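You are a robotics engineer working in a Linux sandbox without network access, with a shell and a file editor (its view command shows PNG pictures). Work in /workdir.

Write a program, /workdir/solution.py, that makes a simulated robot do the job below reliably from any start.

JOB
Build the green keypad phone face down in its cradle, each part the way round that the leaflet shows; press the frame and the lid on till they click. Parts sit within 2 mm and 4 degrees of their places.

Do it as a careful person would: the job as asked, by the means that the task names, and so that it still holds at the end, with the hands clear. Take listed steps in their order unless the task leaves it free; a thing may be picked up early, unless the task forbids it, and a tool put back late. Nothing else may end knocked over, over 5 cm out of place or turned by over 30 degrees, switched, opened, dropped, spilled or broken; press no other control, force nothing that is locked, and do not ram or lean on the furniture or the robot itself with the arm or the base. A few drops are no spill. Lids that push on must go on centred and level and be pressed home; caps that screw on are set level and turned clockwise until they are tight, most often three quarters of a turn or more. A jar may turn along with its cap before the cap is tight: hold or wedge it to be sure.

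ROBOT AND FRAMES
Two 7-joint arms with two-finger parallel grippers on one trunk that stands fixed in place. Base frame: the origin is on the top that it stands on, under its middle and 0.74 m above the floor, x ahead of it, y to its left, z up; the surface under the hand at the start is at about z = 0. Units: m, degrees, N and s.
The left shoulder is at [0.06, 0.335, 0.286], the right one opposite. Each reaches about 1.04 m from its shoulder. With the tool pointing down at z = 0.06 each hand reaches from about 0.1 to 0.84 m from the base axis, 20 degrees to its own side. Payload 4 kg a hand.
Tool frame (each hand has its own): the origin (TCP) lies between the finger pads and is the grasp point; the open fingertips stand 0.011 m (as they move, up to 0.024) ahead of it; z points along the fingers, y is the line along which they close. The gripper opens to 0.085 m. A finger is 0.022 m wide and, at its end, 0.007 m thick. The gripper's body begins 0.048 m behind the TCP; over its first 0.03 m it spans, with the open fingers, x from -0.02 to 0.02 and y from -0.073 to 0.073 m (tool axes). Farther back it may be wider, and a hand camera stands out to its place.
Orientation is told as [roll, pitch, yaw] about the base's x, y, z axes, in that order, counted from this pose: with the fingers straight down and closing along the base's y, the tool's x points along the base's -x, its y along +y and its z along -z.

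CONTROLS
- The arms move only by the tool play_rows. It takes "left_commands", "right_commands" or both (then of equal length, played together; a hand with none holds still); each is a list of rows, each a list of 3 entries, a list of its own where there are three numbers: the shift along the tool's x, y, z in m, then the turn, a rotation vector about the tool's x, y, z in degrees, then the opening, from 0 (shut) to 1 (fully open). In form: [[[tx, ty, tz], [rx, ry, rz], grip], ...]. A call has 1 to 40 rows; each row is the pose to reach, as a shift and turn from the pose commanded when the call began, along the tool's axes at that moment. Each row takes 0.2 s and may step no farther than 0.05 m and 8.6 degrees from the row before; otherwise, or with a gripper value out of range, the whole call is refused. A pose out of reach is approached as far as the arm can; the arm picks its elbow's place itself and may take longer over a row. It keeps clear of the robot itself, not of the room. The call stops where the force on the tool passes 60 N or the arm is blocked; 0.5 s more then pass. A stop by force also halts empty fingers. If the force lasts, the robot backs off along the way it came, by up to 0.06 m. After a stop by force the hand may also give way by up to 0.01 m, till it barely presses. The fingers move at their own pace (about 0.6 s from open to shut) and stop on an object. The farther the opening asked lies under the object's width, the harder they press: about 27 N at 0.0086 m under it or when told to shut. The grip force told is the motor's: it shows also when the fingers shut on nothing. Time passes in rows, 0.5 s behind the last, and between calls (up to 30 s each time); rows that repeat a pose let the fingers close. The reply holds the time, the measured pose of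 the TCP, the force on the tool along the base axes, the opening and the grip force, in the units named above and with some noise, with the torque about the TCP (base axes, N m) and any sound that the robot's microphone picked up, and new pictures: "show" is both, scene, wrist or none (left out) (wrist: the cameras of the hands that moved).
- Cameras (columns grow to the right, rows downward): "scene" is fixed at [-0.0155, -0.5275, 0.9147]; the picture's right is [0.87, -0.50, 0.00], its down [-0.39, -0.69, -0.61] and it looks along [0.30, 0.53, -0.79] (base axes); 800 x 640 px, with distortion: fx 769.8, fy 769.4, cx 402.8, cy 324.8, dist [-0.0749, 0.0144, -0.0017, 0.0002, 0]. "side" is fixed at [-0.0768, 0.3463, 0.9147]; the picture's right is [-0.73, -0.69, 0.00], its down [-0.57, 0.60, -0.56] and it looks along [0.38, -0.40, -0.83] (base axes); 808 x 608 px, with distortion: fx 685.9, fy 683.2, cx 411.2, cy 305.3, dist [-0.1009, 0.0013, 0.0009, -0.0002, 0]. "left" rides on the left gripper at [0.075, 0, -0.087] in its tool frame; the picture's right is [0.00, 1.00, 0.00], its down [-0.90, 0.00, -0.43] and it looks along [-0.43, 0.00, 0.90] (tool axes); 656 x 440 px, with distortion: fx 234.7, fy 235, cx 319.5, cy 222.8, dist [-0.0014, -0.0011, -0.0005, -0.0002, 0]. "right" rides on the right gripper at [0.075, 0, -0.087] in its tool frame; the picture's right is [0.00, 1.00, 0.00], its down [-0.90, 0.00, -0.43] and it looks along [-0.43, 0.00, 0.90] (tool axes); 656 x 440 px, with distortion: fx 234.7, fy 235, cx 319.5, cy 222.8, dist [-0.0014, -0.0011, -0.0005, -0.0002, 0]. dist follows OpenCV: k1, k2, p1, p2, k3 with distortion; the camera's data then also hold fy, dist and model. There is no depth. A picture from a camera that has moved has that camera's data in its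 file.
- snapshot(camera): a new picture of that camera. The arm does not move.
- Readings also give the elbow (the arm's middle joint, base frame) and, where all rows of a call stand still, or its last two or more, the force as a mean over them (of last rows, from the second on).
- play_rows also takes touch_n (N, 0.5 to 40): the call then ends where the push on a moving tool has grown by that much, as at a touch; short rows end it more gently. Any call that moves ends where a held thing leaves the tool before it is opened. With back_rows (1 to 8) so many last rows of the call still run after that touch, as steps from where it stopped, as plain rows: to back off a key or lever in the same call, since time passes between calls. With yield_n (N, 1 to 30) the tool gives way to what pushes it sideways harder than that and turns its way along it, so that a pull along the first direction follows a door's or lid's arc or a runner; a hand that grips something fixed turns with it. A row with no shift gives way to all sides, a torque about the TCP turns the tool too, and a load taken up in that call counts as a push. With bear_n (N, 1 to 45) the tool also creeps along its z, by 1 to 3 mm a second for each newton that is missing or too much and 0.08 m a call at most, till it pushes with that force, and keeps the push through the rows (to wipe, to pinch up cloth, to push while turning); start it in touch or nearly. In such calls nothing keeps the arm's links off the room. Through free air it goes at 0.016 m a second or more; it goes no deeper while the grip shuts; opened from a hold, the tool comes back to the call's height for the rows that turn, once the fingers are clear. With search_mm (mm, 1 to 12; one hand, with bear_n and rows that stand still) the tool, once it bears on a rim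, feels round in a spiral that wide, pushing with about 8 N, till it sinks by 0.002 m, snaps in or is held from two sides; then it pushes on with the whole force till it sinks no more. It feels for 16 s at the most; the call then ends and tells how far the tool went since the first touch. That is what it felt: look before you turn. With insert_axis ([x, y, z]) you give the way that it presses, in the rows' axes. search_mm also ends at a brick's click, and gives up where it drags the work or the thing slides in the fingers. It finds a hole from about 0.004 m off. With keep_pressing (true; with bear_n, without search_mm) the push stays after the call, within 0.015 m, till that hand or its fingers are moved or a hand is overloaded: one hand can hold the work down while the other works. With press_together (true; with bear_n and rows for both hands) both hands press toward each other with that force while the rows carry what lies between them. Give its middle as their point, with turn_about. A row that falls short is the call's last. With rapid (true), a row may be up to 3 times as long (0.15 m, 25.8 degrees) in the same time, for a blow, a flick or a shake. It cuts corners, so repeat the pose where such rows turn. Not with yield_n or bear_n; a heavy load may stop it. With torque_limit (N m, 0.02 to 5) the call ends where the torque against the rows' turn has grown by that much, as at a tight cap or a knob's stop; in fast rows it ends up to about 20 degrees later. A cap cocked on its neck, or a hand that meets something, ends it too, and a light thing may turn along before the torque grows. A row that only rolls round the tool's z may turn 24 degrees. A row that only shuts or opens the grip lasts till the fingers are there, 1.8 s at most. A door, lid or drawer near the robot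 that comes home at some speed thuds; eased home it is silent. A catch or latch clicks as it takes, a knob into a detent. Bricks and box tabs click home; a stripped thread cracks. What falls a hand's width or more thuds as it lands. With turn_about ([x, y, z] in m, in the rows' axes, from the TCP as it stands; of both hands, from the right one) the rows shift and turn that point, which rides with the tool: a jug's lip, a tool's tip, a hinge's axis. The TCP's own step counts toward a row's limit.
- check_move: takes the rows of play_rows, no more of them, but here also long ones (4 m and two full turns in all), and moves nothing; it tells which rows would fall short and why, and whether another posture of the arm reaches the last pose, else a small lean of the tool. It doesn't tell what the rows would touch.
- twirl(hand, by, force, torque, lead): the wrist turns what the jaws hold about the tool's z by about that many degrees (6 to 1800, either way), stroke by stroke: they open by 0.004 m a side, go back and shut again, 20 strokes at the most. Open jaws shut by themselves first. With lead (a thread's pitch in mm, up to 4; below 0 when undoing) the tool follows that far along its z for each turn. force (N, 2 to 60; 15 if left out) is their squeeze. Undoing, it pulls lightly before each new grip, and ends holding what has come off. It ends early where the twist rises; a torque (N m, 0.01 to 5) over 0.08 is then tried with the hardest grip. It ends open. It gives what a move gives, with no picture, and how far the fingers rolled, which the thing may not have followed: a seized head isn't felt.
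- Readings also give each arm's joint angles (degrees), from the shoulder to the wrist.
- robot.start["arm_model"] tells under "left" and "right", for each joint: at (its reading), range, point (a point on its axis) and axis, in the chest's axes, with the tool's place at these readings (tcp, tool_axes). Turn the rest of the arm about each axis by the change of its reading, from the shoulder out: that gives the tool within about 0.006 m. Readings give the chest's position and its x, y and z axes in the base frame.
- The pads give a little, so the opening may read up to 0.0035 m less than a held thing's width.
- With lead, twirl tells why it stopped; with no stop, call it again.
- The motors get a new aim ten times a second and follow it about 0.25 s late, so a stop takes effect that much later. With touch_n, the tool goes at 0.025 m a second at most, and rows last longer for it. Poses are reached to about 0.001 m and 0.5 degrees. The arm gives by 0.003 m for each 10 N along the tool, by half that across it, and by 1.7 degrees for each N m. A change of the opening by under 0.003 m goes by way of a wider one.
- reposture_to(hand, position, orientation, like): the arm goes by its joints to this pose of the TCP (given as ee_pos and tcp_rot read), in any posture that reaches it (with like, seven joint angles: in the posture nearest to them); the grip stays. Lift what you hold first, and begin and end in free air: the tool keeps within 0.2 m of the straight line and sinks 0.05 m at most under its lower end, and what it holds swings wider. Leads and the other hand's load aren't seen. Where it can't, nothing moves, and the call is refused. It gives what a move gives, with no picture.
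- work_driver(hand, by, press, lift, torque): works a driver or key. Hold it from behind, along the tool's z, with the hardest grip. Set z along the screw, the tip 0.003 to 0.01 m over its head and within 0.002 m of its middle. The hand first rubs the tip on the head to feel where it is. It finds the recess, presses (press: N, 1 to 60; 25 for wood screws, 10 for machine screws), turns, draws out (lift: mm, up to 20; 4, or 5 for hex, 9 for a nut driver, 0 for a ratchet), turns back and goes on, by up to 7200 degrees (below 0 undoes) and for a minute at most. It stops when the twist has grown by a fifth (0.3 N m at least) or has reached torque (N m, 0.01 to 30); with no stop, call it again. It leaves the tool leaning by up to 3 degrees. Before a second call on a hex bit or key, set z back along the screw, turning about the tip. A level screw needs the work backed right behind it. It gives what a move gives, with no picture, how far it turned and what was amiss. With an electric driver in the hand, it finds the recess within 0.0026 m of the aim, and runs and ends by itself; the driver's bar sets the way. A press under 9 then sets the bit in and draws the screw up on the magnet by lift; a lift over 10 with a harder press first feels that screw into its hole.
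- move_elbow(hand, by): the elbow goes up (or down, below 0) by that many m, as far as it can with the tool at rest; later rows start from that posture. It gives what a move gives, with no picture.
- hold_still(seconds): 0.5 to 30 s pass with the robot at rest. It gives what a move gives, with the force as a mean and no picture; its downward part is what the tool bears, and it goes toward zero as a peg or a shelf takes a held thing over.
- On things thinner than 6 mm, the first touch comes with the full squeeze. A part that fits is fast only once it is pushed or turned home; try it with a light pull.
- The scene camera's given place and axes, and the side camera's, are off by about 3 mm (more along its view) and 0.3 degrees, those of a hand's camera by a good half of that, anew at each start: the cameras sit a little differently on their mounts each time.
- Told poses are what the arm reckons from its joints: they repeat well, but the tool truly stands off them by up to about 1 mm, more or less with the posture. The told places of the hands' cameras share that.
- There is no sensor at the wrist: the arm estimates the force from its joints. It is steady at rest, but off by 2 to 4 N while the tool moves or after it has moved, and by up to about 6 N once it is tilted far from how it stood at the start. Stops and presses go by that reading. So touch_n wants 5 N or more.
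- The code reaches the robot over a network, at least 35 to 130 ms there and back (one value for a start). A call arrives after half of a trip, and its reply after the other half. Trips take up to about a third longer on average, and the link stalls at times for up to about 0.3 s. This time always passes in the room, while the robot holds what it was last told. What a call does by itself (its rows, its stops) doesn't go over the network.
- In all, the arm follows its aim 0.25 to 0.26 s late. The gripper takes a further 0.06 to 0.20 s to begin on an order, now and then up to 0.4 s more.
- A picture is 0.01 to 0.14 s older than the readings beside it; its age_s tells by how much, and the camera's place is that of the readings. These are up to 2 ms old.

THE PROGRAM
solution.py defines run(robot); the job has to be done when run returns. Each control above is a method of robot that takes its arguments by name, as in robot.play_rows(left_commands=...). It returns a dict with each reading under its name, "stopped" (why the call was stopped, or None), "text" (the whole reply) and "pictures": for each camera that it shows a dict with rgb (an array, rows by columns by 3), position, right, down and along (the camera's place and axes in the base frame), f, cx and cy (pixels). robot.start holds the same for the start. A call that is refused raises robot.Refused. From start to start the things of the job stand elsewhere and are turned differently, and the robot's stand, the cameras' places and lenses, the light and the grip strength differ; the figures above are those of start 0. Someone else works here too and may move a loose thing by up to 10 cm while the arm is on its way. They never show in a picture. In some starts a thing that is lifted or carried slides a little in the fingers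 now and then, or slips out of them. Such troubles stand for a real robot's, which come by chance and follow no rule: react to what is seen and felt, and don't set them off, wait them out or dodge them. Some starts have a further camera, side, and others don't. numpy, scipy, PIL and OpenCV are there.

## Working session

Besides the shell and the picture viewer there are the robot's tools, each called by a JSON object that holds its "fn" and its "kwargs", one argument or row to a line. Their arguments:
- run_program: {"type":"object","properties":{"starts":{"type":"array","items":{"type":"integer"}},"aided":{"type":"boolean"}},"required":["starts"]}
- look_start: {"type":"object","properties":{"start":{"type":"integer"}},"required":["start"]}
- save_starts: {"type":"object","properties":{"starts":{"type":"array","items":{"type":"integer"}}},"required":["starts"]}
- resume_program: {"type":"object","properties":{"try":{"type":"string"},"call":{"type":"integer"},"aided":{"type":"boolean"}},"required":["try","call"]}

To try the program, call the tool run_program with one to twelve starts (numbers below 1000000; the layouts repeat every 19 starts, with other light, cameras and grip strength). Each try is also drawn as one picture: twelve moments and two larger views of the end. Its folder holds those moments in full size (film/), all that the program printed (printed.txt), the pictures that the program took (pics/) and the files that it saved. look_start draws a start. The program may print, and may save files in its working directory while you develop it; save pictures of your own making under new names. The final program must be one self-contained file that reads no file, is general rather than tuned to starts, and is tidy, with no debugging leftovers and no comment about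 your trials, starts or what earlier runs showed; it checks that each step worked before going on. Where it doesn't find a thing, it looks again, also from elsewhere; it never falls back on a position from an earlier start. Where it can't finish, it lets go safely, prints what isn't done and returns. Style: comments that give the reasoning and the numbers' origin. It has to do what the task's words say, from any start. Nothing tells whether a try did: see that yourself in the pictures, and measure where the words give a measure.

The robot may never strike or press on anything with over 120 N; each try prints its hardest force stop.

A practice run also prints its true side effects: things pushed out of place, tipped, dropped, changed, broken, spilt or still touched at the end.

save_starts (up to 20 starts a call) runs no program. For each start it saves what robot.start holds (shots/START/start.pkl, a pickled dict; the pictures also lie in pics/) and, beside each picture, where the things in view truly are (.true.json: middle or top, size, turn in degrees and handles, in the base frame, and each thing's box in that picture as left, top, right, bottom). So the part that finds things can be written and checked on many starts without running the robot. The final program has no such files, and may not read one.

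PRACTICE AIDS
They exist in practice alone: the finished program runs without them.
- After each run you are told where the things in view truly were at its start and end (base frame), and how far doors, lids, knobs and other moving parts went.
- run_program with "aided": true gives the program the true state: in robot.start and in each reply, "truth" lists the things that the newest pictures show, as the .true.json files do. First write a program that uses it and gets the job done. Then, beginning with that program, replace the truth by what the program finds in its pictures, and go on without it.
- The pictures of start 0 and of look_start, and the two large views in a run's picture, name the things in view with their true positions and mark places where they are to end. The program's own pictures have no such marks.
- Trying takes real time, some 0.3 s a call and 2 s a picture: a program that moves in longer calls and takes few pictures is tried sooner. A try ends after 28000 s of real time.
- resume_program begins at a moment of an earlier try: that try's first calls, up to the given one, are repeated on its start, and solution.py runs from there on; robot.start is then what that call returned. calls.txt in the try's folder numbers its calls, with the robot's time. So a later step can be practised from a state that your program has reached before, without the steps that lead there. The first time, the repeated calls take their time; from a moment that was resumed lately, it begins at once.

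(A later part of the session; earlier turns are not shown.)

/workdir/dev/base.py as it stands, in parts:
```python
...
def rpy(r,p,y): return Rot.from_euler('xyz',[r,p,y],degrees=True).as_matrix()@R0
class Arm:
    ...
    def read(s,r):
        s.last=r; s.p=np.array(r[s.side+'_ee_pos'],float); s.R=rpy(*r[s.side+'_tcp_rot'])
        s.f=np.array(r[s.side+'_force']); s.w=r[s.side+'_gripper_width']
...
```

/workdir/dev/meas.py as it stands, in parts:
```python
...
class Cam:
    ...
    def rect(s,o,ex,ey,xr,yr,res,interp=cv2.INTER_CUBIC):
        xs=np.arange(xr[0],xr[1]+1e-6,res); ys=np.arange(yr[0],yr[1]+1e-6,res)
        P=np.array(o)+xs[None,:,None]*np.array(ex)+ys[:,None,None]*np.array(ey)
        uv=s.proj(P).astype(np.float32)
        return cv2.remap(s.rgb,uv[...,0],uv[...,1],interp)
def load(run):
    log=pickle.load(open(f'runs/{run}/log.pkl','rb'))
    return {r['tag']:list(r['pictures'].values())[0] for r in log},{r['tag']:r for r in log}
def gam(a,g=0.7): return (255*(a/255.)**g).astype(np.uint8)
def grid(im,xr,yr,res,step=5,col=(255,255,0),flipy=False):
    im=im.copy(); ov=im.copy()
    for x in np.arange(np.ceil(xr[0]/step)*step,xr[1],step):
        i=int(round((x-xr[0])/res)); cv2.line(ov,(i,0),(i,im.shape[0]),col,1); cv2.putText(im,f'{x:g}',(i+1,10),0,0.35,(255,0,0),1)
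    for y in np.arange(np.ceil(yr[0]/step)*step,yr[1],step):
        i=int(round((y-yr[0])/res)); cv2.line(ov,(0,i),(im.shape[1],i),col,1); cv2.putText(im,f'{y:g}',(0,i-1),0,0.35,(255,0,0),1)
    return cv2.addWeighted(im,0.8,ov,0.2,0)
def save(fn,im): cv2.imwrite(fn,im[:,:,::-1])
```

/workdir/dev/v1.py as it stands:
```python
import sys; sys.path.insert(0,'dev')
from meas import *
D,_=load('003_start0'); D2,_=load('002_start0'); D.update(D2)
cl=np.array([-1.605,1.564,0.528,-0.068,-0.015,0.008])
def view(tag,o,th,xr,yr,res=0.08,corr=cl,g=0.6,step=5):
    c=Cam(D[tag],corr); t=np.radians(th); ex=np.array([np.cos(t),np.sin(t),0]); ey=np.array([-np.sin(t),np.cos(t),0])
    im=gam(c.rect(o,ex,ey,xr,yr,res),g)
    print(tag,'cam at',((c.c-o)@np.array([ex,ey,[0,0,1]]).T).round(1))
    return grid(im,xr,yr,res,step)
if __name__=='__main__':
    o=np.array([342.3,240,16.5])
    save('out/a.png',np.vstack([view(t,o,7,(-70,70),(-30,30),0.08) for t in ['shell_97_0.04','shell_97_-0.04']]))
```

```bash
cd /workdir; cat dev/base.py > solution.py; cat >> solution.py <<'E'
def run(robot):
    st=robot.start
    L=Arm(robot,'left',st)
    R=rpy(0,0,0)
    cp=L.p.copy(); cR=L.R.copy()
    def go(p,tag,n=1,hold=0,g=1,**kw):
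        nonlocal cp,cR
        d=cR.T@(p-cp); rv=Rot.from_matrix(cR.T@R).as_rotvec(degrees=True)
        n=max(n,int(np.ceil(np.linalg.norm(d)/0.04)))
        rows=[[list(map(float,d*k/n)),list(map(float,rv*k/n)),g] for k in range(1,n+1)]
        rows+=[rows[-1]]*hold
        r=robot.play_rows(left_commands=rows,show='none',**kw); L.read(r); cp=p.copy(); cR=R
        print(tag,((L.p-p)*1000).round(1),r['left_tcp_rot'],r['t'],r['left_joint angles'] if tag=='arrive' else '')
    for p in (np.array([0.33,-0.017,0.09]),np.array([0.25,0.1,0.09])):
        go(p,'arrive')
        for i in range(3): go(p,' zero')
        for i in range(3): go(p,' zerohold',hold=4)
        for i in range(2): go(p,' zerogrip',g=0.5+0.5*i,hold=3)
        for s in (0.02,0.1,0.3,1,3):
            for i in range(5):
                p=p-[0,0,s/1000]; go(p,f' dz{s}')
        for i in range(4):
            p=p-[0,0,0.002]; go(p,f' dz2 slow',n=8,hold=3)
        for i in range(4):
            p=p-[0,0,0.002]; go(p,f' dz2 touch',n=2,touch_n=10)
        for i in range(5):
            p=p+[0.0002,0,0]; go(p,f' dx0.2')
E
```

```text
(no output)
```

{"fn": "run_program", "kwargs": {
  "starts": [0],
  "aided": true
}}

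```text
start 0: the program ran to its end; ended at 99 s after 94 calls; force stops 0; side effects: none; picture: runs/005_start0/film.png
truly, at the start (base frame, m): front shell middle [0.342, 0.24, 0.019], turned -83.0 degrees; rubber keypad middle [0.218, 0.224, 0.017], turned -83.0 degrees; small display middle [0.23, 0.13, 0.017], turned -83.0 degrees; earpiece middle [0.262, -0.206, 0.017], turned -93.0 degrees; logic board middle [0.354, 0.146, 0.017], turned -83.0 degrees; round loudspeaker middle [0.307, -0.208, 0.018], turned -93.0 degrees; square camera middle [0.303, -0.264, 0.018], turned -93.0 degrees; vibration motor middle [0.259, -0.262, 0.018], turned -93.0 degrees; slim battery middle [0.286, -0.145, 0.018], turned -93.0 degrees; middle frame middle [0.179, -0.001, 0.006], turned -51.0 degrees; battery lid middle [0.428, -0.349, 0.009], turned -139.0 degrees; keypad phone leaflet middle [0.611, 0.026, 0.133], turned -90.0 degrees; rear parts board middle [0.362, -0.208, 0.008], turned -93.0 degrees; front parts board middle [0.303, 0.187, 0.008], turned -83.0 degrees; red scrap tray middle [0.31, 0.445, 0.011], turned -90.0 degrees; camera leaflet middle [0.609, 0.6, 0.133], turned -90.0 degrees
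truly, at the end (base frame, m): front shell middle [0.342, 0.24, 0.019], turned -83.0 degrees; rubber keypad middle [0.218, 0.224, 0.017], turned -83.0 degrees; small display middle [0.23, 0.13, 0.017], turned -83.0 degrees; earpiece middle [0.262, -0.206, 0.017], turned -93.0 degrees; logic board middle [0.354, 0.146, 0.017], turned -83.0 degrees; round loudspeaker middle [0.307, -0.208, 0.018], turned -93.0 degrees; square camera middle [0.303, -0.264, 0.018], turned -93.0 degrees; vibration motor middle [0.259, -0.262, 0.018], turned -93.0 degrees; slim battery middle [0.286, -0.145, 0.018], turned -93.0 degrees; middle frame middle [0.179, -0.001, 0.006], turned -51.0 degrees; battery lid middle [0.428, -0.349, 0.009], turned -139.0 degrees; front parts board middle [0.303, 0.187, 0.008], turned -83.0 degrees; rear parts board middle [0.362, -0.208, 0.008], turned -93.0 degrees; red scrap tray middle [0.31, 0.445, 0.011], turned -90.0 degrees; keypad phone leaflet middle [0.611, 0.026, 0.133], turned -90.0 degrees
.1 0.3 0.4] [0.0, 0.0, 0.0] 45.3 
 dz2 touch [ 0.2 -0.1 -0.1] [0.0, 0.0, 0.0] 46.3 
 dx0.2 [ 0.1 -0.2  0.2] [0.0, 0.0, 0.0] 47.0 
 dx0.2 [-0.1 -0.2  0.1] [0.0, 0.0, 0.0] 47.8 
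 dx0.2 [-0.4 -0.2  0.1] [0.0, 0.0, 0.0] 48.5 
 dx0.2 [-0.6 -0.2  0.1] [0.0, 0.0, 0.0] 49.3 
 dx0.2 [0.7 0.3 0.3] [0.0, 0.0, 0.0] 50.1 
arrive [-0.1  0.3  0.1] [-0.1, -0.1, 0.0] 51.6 [26.3, 24.7, -30.7, 130.4, 25.1, 30.3, 103.3]
 zero [ 0.   0.  -0.1] [0.0, 0.0, 0.0] 52.3 
 zero [-0.1  0.  -0.1] [0.0, 0.0, 0.0] 53.0 
 zero [ 0.   0.  -0.1] [0.0, 0.0, 0.0] 53.8 
 zerohold [-0.1  0.  -0.1] [0.0, 0.0, 0.0] 55.4 
 zerohold [ 0.   0.  -0.1] [0.0, 0.0, 0.0] 56.9 
 zerohold [ 0.   0.  -0.1] [0.0, 0.0, 0.0] 58.5 
 zerogrip [ 0.   0.  -0.1] [0.0, 0.0, 0.0] 60.2 
 zerogrip [ 0.   0.  -0.2] [0.0, 0.0, 0.0] 62.0 
 dz0.02 [ 0.   0.  -0.2] [0.0, 0.0, 0.0] 62.7 
 dz0.02 [ 0.   0.  -0.2] [0.0, 0.0, 0.0] 63.5 
 dz0.02 [ 0.   0.  -0.1] [0.0, 0.0, 0.0] 64.2 
 dz0.02 [ 0.   0.  -0.1] [0.0, 0.0, 0.0] 65.0 
 dz0.02 [ 0.   0.  -0.1] [0.0, 0.0, 0.0] 65.7 
 dz0.1 [0. 0. 0.] [0.0, 0.0, 0.0] 66.5 
 dz0.1 [0.  0.  0.1] [0.0, 0.0, 0.0] 67.2 
 dz0.1 [0.  0.  0.2] [0.0, 0.0, 0.0] 68.0 
 dz0.1 [0.  0.  0.3] [0.0, 0.0, 0.0] 68.7 
 dz0.1 [0.  0.  0.4] [0.0, 0.0, 0.0] 69.5 
 dz0.3 [0.  0.  0.7] [0.0, 0.0, 0.0] 70.2 
 dz0.3 [ 0.1  0.3 -0.1] [0.0, 0.0, 0.0] 71.0 
 dz0.3 [0.2 0.2 0.4] [0.0, 0.0, 0.0] 71.7 
 dz0.3 [0.2 0.2 0.6] [0.0, 0.0, 0.0] 72.5 
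 dz0.3 [-0.1  0.1 -0.4] [0.0, 0.0, 0.0] 73.2 
 dz1 [ 0.   0.1 -0.2] [0.0, 0.0, 0.0] 74.0 
 dz1 [0.  0.1 0.9] [0.0, 0.0, 0.0] 74.7 
 dz1 [-0.2  0.2  0.7] [0.0, 0.0, 0.0] 75.5 
 dz1 [-0.1  0.1  0.5] [0.0, 0.0, 0.0] 76.2 
 dz1 [0.1 0.  0.3] [0.0, 0.0, 0.0] 77.0 
 dz3 [-0.4  0.2  0.7] [0.0, 0.0, 0.0] 77.7 
 dz3 [0.1 0.1 0.4] [0.0, 0.0, 0.0] 78.5 
 dz3 [ 0.2 -0.4 -0.4] [0.0, 0.0, 0.0] 79.2 
 dz3 [-0.4  0.1  0.5] [0.0, 0.0, 0.0] 80.0 
 dz3 [-0.1  0.  -0.2] [0.0, 0.0, 0.0] 80.7 
 dz2 slow [ 0.   0.  -0.1] [0.0, 0.0, 0.0] 83.5 
 dz2 slow [0.  0.  0.1] [0.0, 0.0, 0.0] 86.2 
 dz2 slow [-0.1  0.   0. ] [0.0, 0.0, 0.0] 89.0 
 dz2 slow [-0.1 -0.2  0.9] [0.0, 0.0, 0.0] 91.7 
 dz2 touch [-0.1 -0.1  0.5] [0.0, 0.0, 0.0] 92.7 
 dz2 touch [ 0.4 -0.6  0.1] [0.0, 0.0, 0.0] 93.6 
 dz2 touch [ 0.1  0.  -0.4] [0.0, 0.0, 0.0] 94.6 
 dz2 touch [ 0.3  0.6 -0.1] [0.0, 0.0, 0.0] 95.5 
 dx0.2 [0.3 0.4 0.1] [0.0, 0.0, 0.0] 96.3 
 dx0.2 [0.1 0.4 0.1] [0.0, 0.0, 0.0] 97.0 
 dx0.2 [-0.1  0.4  0.1] [0.0, 0.0, 0.0] 97.8 
 dx0.2 [-0.3  0.4  0.1] [0.0, 0.0, 0.0] 98.5 
 dx0.2 [-0.1 -0.6 -0.1] [0.0, 0.0, 0.0] 99.3
```

```bash
cd /workdir; cat runs/005_start0/printed.txt | cut -c1-200 | pr -2 -t -w 150
```

```text
arrive [-0.6 -0.2 -0.7] [0.1, 0.0, 0.0] 2.4 [32.3, 37.7, -29.6, 104.4, 25. arrive [-0.1	 0.3  0.1] [-0.1, -0.1, 0.0] 51.6 [26.3, 24.7, -30.7, 130.4,
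 zero [-0.4  0.1  0.3] [0.0, 0.0, 0.0] 3.1				    zero [ 0.	0.  -0.1] [0.0, 0.0, 0.0] 52.3
 zero [-0.3  0.1  0.3] [0.0, 0.0, 0.0] 3.8				    zero [-0.1	0.  -0.1] [0.0, 0.0, 0.0] 53.0
 zero [-0.4  0.1  0.2] [0.0, 0.0, 0.0] 4.6				    zero [ 0.	0.  -0.1] [0.0, 0.0, 0.0] 53.8
 zerohold [-0.4	 0.1  0.2] [0.0, 0.0, 0.0] 6.2				    zerohold [-0.1  0.	-0.1] [0.0, 0.0, 0.0] 55.4
 zerohold [-0.4	 0.1  0.2] [0.0, 0.0, 0.0] 7.7				    zerohold [ 0.   0.	-0.1] [0.0, 0.0, 0.0] 56.9
 zerohold [-0.4	 0.1  0.2] [0.0, 0.0, 0.0] 9.2				    zerohold [ 0.   0.	-0.1] [0.0, 0.0, 0.0] 58.5
 zerogrip [-0.4	 0.1  0.2] [0.0, 0.0, 0.0] 11.0				    zerogrip [ 0.   0.	-0.1] [0.0, 0.0, 0.0] 60.2
 zerogrip [-0.4	 0.1  0.2] [0.0, 0.0, 0.0] 12.7				    zerogrip [ 0.   0.	-0.2] [0.0, 0.0, 0.0] 62.0
 dz0.02 [-0.4  0.1  0.2] [0.0, 0.0, 0.0] 13.5				    dz0.02 [ 0.	  0.  -0.2] [0.0, 0.0, 0.0] 62.7
 dz0.02 [-0.4  0.1  0.2] [0.0, 0.0, 0.0] 14.2				    dz0.02 [ 0.	  0.  -0.2] [0.0, 0.0, 0.0] 63.5
 dz0.02 [-0.4  0.1  0.3] [0.0, 0.0, 0.0] 15.0				    dz0.02 [ 0.	  0.  -0.1] [0.0, 0.0, 0.0] 64.2
 dz0.02 [-0.4  0.1  0.3] [0.0, 0.0, 0.0] 15.7				    dz0.02 [ 0.	  0.  -0.1] [0.0, 0.0, 0.0] 65.0
 dz0.02 [-0.4  0.1  0.3] [0.0, 0.0, 0.0] 16.5				    dz0.02 [ 0.	  0.  -0.1] [0.0, 0.0, 0.0] 65.7
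 dz0.1 [-0.4  0.1  0.4] [0.0, 0.0, 0.0] 17.2				    dz0.1 [0. 0. 0.] [0.0, 0.0, 0.0] 66.5
 dz0.1 [-0.4  0.1  0.5] [0.0, 0.0, 0.0] 18.0				    dz0.1 [0.  0.  0.1] [0.0, 0.0, 0.0] 67.2
 dz0.1 [-0.4  0.1  0.6] [0.0, 0.0, 0.0] 18.8				    dz0.1 [0.  0.  0.2] [0.0, 0.0, 0.0] 68.0
 dz0.1 [-0.4  0.1  0.7] [0.0, 0.0, 0.0] 19.5				    dz0.1 [0.  0.  0.3] [0.0, 0.0, 0.0] 68.7
 dz0.1 [-0.4  0.1  0.8] [0.0, 0.0, 0.0] 20.2				    dz0.1 [0.  0.  0.4] [0.0, 0.0, 0.0] 69.5
 dz0.3 [-0.4 -0.1 -0.5] [0.0, 0.0, 0.0] 21.0				    dz0.3 [0.  0.  0.7] [0.0, 0.0, 0.0] 70.2
 dz0.3 [-0.4 -0.1  0. ] [0.0, 0.0, 0.0] 21.8				    dz0.3 [ 0.1	 0.3 -0.1] [0.0, 0.0, 0.0] 71.0
 dz0.3 [-0.4 -0.1  0.3] [0.0, 0.0, 0.0] 22.5				    dz0.3 [0.2 0.2 0.4] [0.0, 0.0, 0.0] 71.7
 dz0.3 [-0.4 -0.1  0.5] [0.0, 0.0, 0.0] 23.2				    dz0.3 [0.2 0.2 0.6] [0.0, 0.0, 0.0] 72.5
 dz0.3 [-0.4  0.1 -0.4] [0.0, 0.0, 0.0] 24.0				    dz0.3 [-0.1	 0.1 -0.4] [0.0, 0.0, 0.0] 73.2
 dz1 [-0.4  0.1 -0.4] [0.0, 0.0, 0.0] 24.7				    dz1 [ 0.   0.1 -0.2] [0.0, 0.0, 0.0] 74.0
 dz1 [-0.3  0.2 -0.3] [0.0, 0.0, 0.0] 25.5				    dz1 [0.  0.1 0.9] [0.0, 0.0, 0.0] 74.7
 dz1 [-0.4  0.2	 0.6] [0.0, 0.0, 0.0] 26.2				    dz1 [-0.2  0.2  0.7] [0.0, 0.0, 0.0] 75.5
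 dz1 [-0.2 -0.2	 0.4] [0.0, 0.0, 0.0] 27.0				    dz1 [-0.1  0.1  0.5] [0.0, 0.0, 0.0] 76.2
 dz1 [-0.2 -0.1	 0.3] [0.0, 0.0, 0.0] 27.8				    dz1 [0.1 0.	 0.3] [0.0, 0.0, 0.0] 77.0
 dz3 [ 0.5  0.5 -0.2] [0.0, 0.0, 0.0] 28.5				    dz3 [-0.4  0.2  0.7] [0.0, 0.0, 0.0] 77.7
 dz3 [0.4 0.  0.6] [0.0, 0.0, 0.0] 29.2					    dz3 [0.1 0.1 0.4] [0.0, 0.0, 0.0] 78.5
 dz3 [0.4 0.2 0.3] [0.0, 0.0, 0.0] 30.0					    dz3 [ 0.2 -0.4 -0.4] [0.0, 0.0, 0.0] 79.2
 dz3 [0.3 0.2 0.4] [0.0, 0.0, 0.0] 30.8					    dz3 [-0.4  0.1  0.5] [0.0, 0.0, 0.0] 80.0
 dz3 [-0.1  0.2	 0. ] [0.0, 0.0, 0.0] 31.5				    dz3 [-0.1  0.  -0.2] [0.0, 0.0, 0.0] 80.7
 dz2 slow [-0.2	 0.3  0.1] [0.0, 0.0, 0.0] 34.2				    dz2 slow [ 0.   0.	-0.1] [0.0, 0.0, 0.0] 83.5
 dz2 slow [-0.1	 0.5 -0.3] [0.0, 0.0, 0.0] 37.0				    dz2 slow [0.  0.  0.1] [0.0, 0.0, 0.0] 86.2
 dz2 slow [0.3 0.2 0.5] [0.0, 0.0, 0.0] 39.7				    dz2 slow [-0.1  0.	 0. ] [0.0, 0.0, 0.0] 89.0
 dz2 slow [0.2 0.2 0.3] [0.0, 0.0, 0.0] 42.5				    dz2 slow [-0.1 -0.2	 0.9] [0.0, 0.0, 0.0] 91.7
 dz2 touch [0.6 0.3 0.1] [0.0, 0.0, 0.0] 43.4				    dz2 touch [-0.1 -0.1  0.5] [0.0, 0.0, 0.0] 92.7
 dz2 touch [ 0.5  0.1 -0.7] [0.0, 0.0, 0.0] 44.4			    dz2 touch [ 0.4 -0.6  0.1] [0.0, 0.0, 0.0] 93.6
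 dz2 touch [0.1 0.3 0.4] [0.0, 0.0, 0.0] 45.3				    dz2 touch [ 0.1  0.	 -0.4] [0.0, 0.0, 0.0] 94.6
 dz2 touch [ 0.2 -0.1 -0.1] [0.0, 0.0, 0.0] 46.3			    dz2 touch [ 0.3  0.6 -0.1] [0.0, 0.0, 0.0] 95.5
 dx0.2 [ 0.1 -0.2  0.2] [0.0, 0.0, 0.0] 47.0				    dx0.2 [0.3 0.4 0.1] [0.0, 0.0, 0.0] 96.3
 dx0.2 [-0.1 -0.2  0.1] [0.0, 0.0, 0.0] 47.8				    dx0.2 [0.1 0.4 0.1] [0.0, 0.0, 0.0] 97.0
 dx0.2 [-0.4 -0.2  0.1] [0.0, 0.0, 0.0] 48.5				    dx0.2 [-0.1	 0.4  0.1] [0.0, 0.0, 0.0] 97.8
 dx0.2 [-0.6 -0.2  0.1] [0.0, 0.0, 0.0] 49.3				    dx0.2 [-0.3	 0.4  0.1] [0.0, 0.0, 0.0] 98.5
 dx0.2 [0.7 0.3 0.3] [0.0, 0.0, 0.0] 50.1				    dx0.2 [-0.1 -0.6 -0.1] [0.0, 0.0, 0.0] 99.3
```

```bash
cd /workdir; cat > dev/v2.py <<'E'
import sys; sys.path.insert(0,'dev')
from meas import *
rows=[]
for z in (40,100):
  ims=[]
  for s,c in ((0,'scene'),(0,'side'),(4,'scene'),(14,'scene')):
    st=pickle.load(open(f'shots/{s}/start.pkl','rb'))
    cam=Cam(st['pictures'][c]); xr=(-150,150); yr=(-150,150)
    ims.append(grid(gam(cam.rect([0,0,z],[1,0,0],[0,1,0],xr,yr,0.7),0.5),xr,yr,0.7,50))
  rows.append(np.hstack(ims))
ims=[]
for s,c,ex in ((18,'scene',[1,0,0]),(9,'scene',[1,0,0]),(7,'scene',[1,0,0]),(1,'scene',[1,0,0])):
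    st=pickle.load(open(f'shots/{s}/start.pkl','rb'))
    cam=Cam(st['pictures'][c]); xr=(-150,150); yr=(-250,50)
    ims.append(grid(gam(cam.rect([0,0,0],ex,[0,0,-1],xr,yr,0.7),0.5),xr,yr,0.7,50))
rows.append(np.hstack(ims))
save('out/a.png',np.vstack(rows))
E
python3 dev/v2.py
```

```text
(no output)
```

View /workdir/out/a.png

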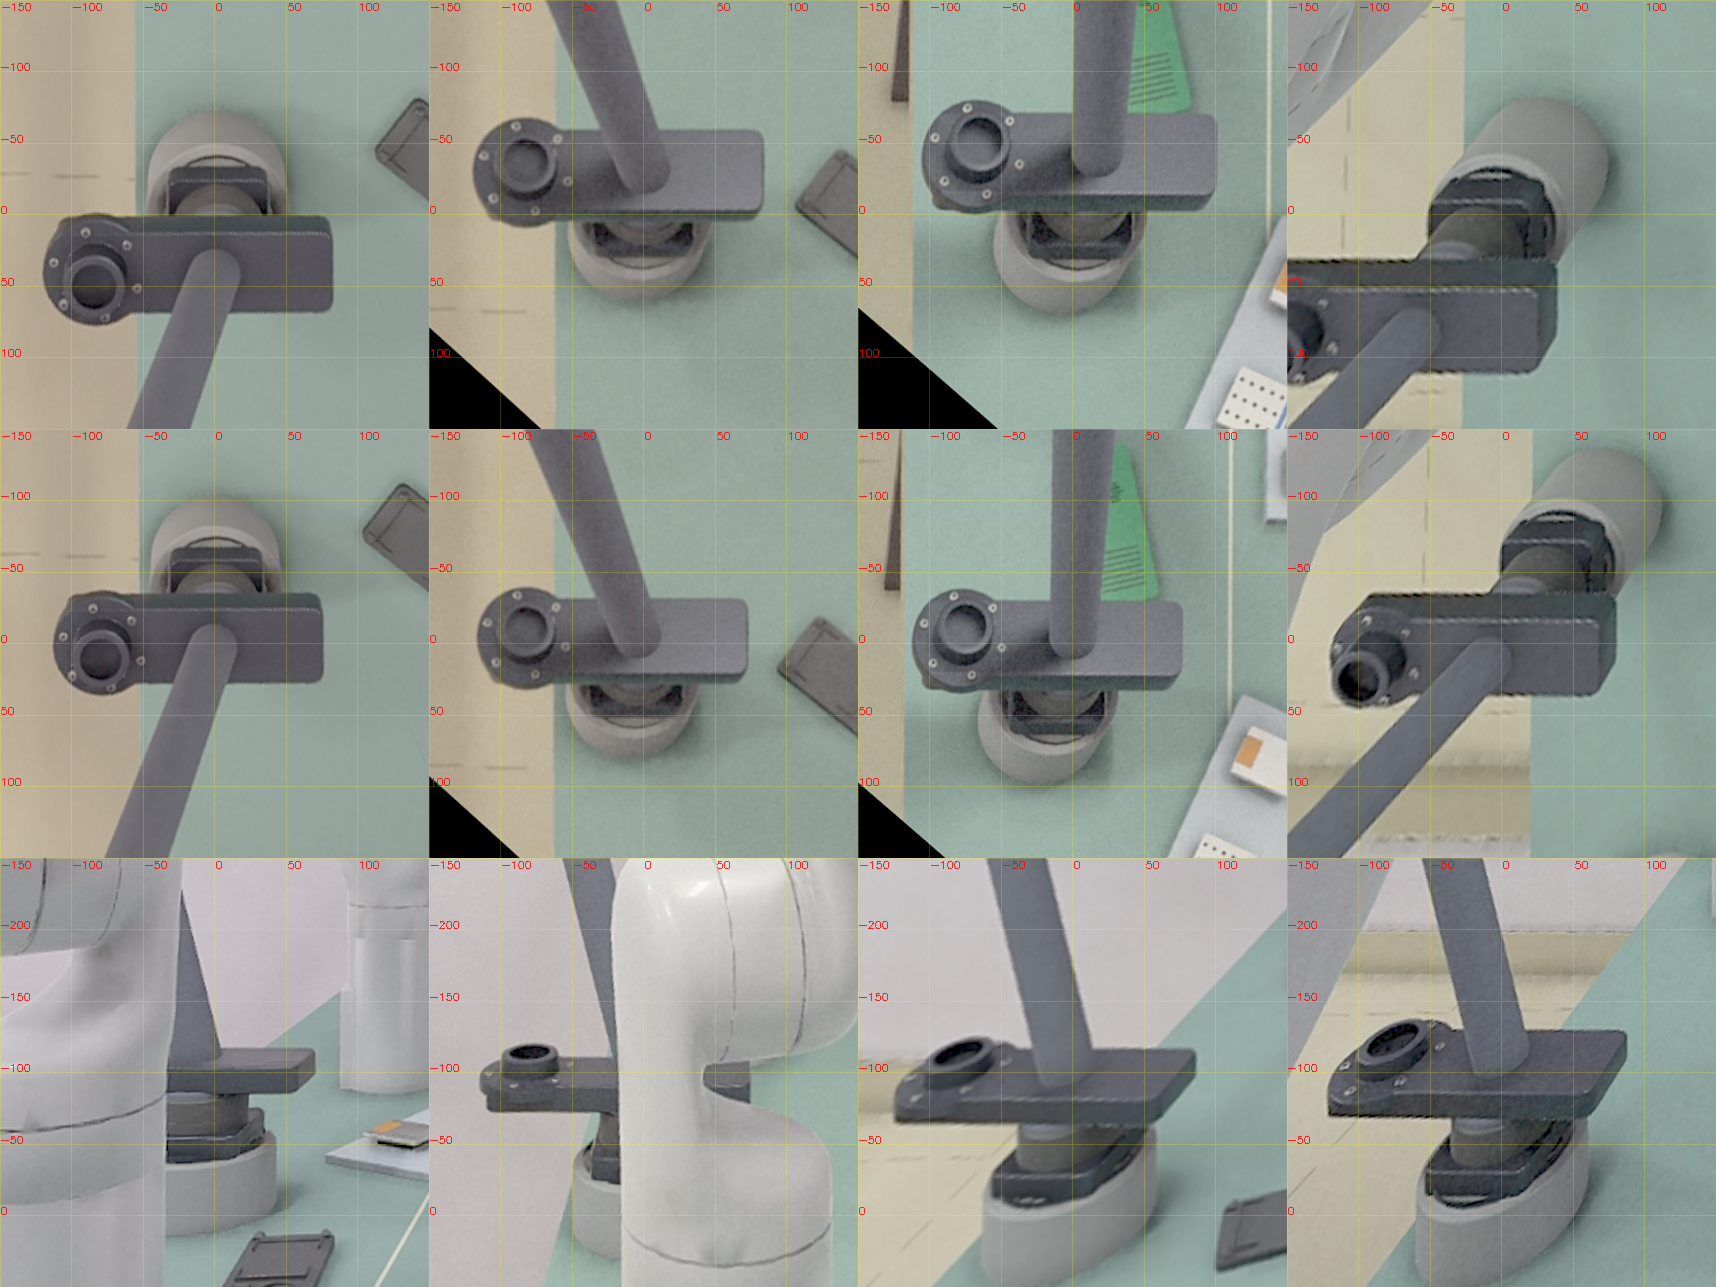

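```bash
cd /workdir; cat > dev/v3.py <<'E'
import sys; sys.path.insert(0,'dev')
from v1 import *
ims=[view('top_cr_-90',np.array([342.3,-17.3,12]),2,(-88,88),(-45,45),0.1,g=1.0),
     view('top_sl_90',np.array([354,146,16.6]),7,(-88,88),(-30,30),0.1,g=0.8)]
save('out/a.png',np.vstack(ims))
z=np.zeros(6)
ims=[view(t,np.array([179,-1,6.5]),39,(-70,70),(-32,32),0.08,corr=z,g=0.45) for t in ('top_fr_129','top_fr_39')]
save('out/b.png',np.vstack(ims))
E
python3 dev/v3.py
```

```text
top_cr_-90 cam at [ -2.5  29.  138.9]
top_sl_90 cam at [ -3.5  18.9 134.3]
top_fr_129 cam at [ -0.3 -20.1 129.8]
top_fr_39 cam at [-19.6  -0.9 129.2]
```

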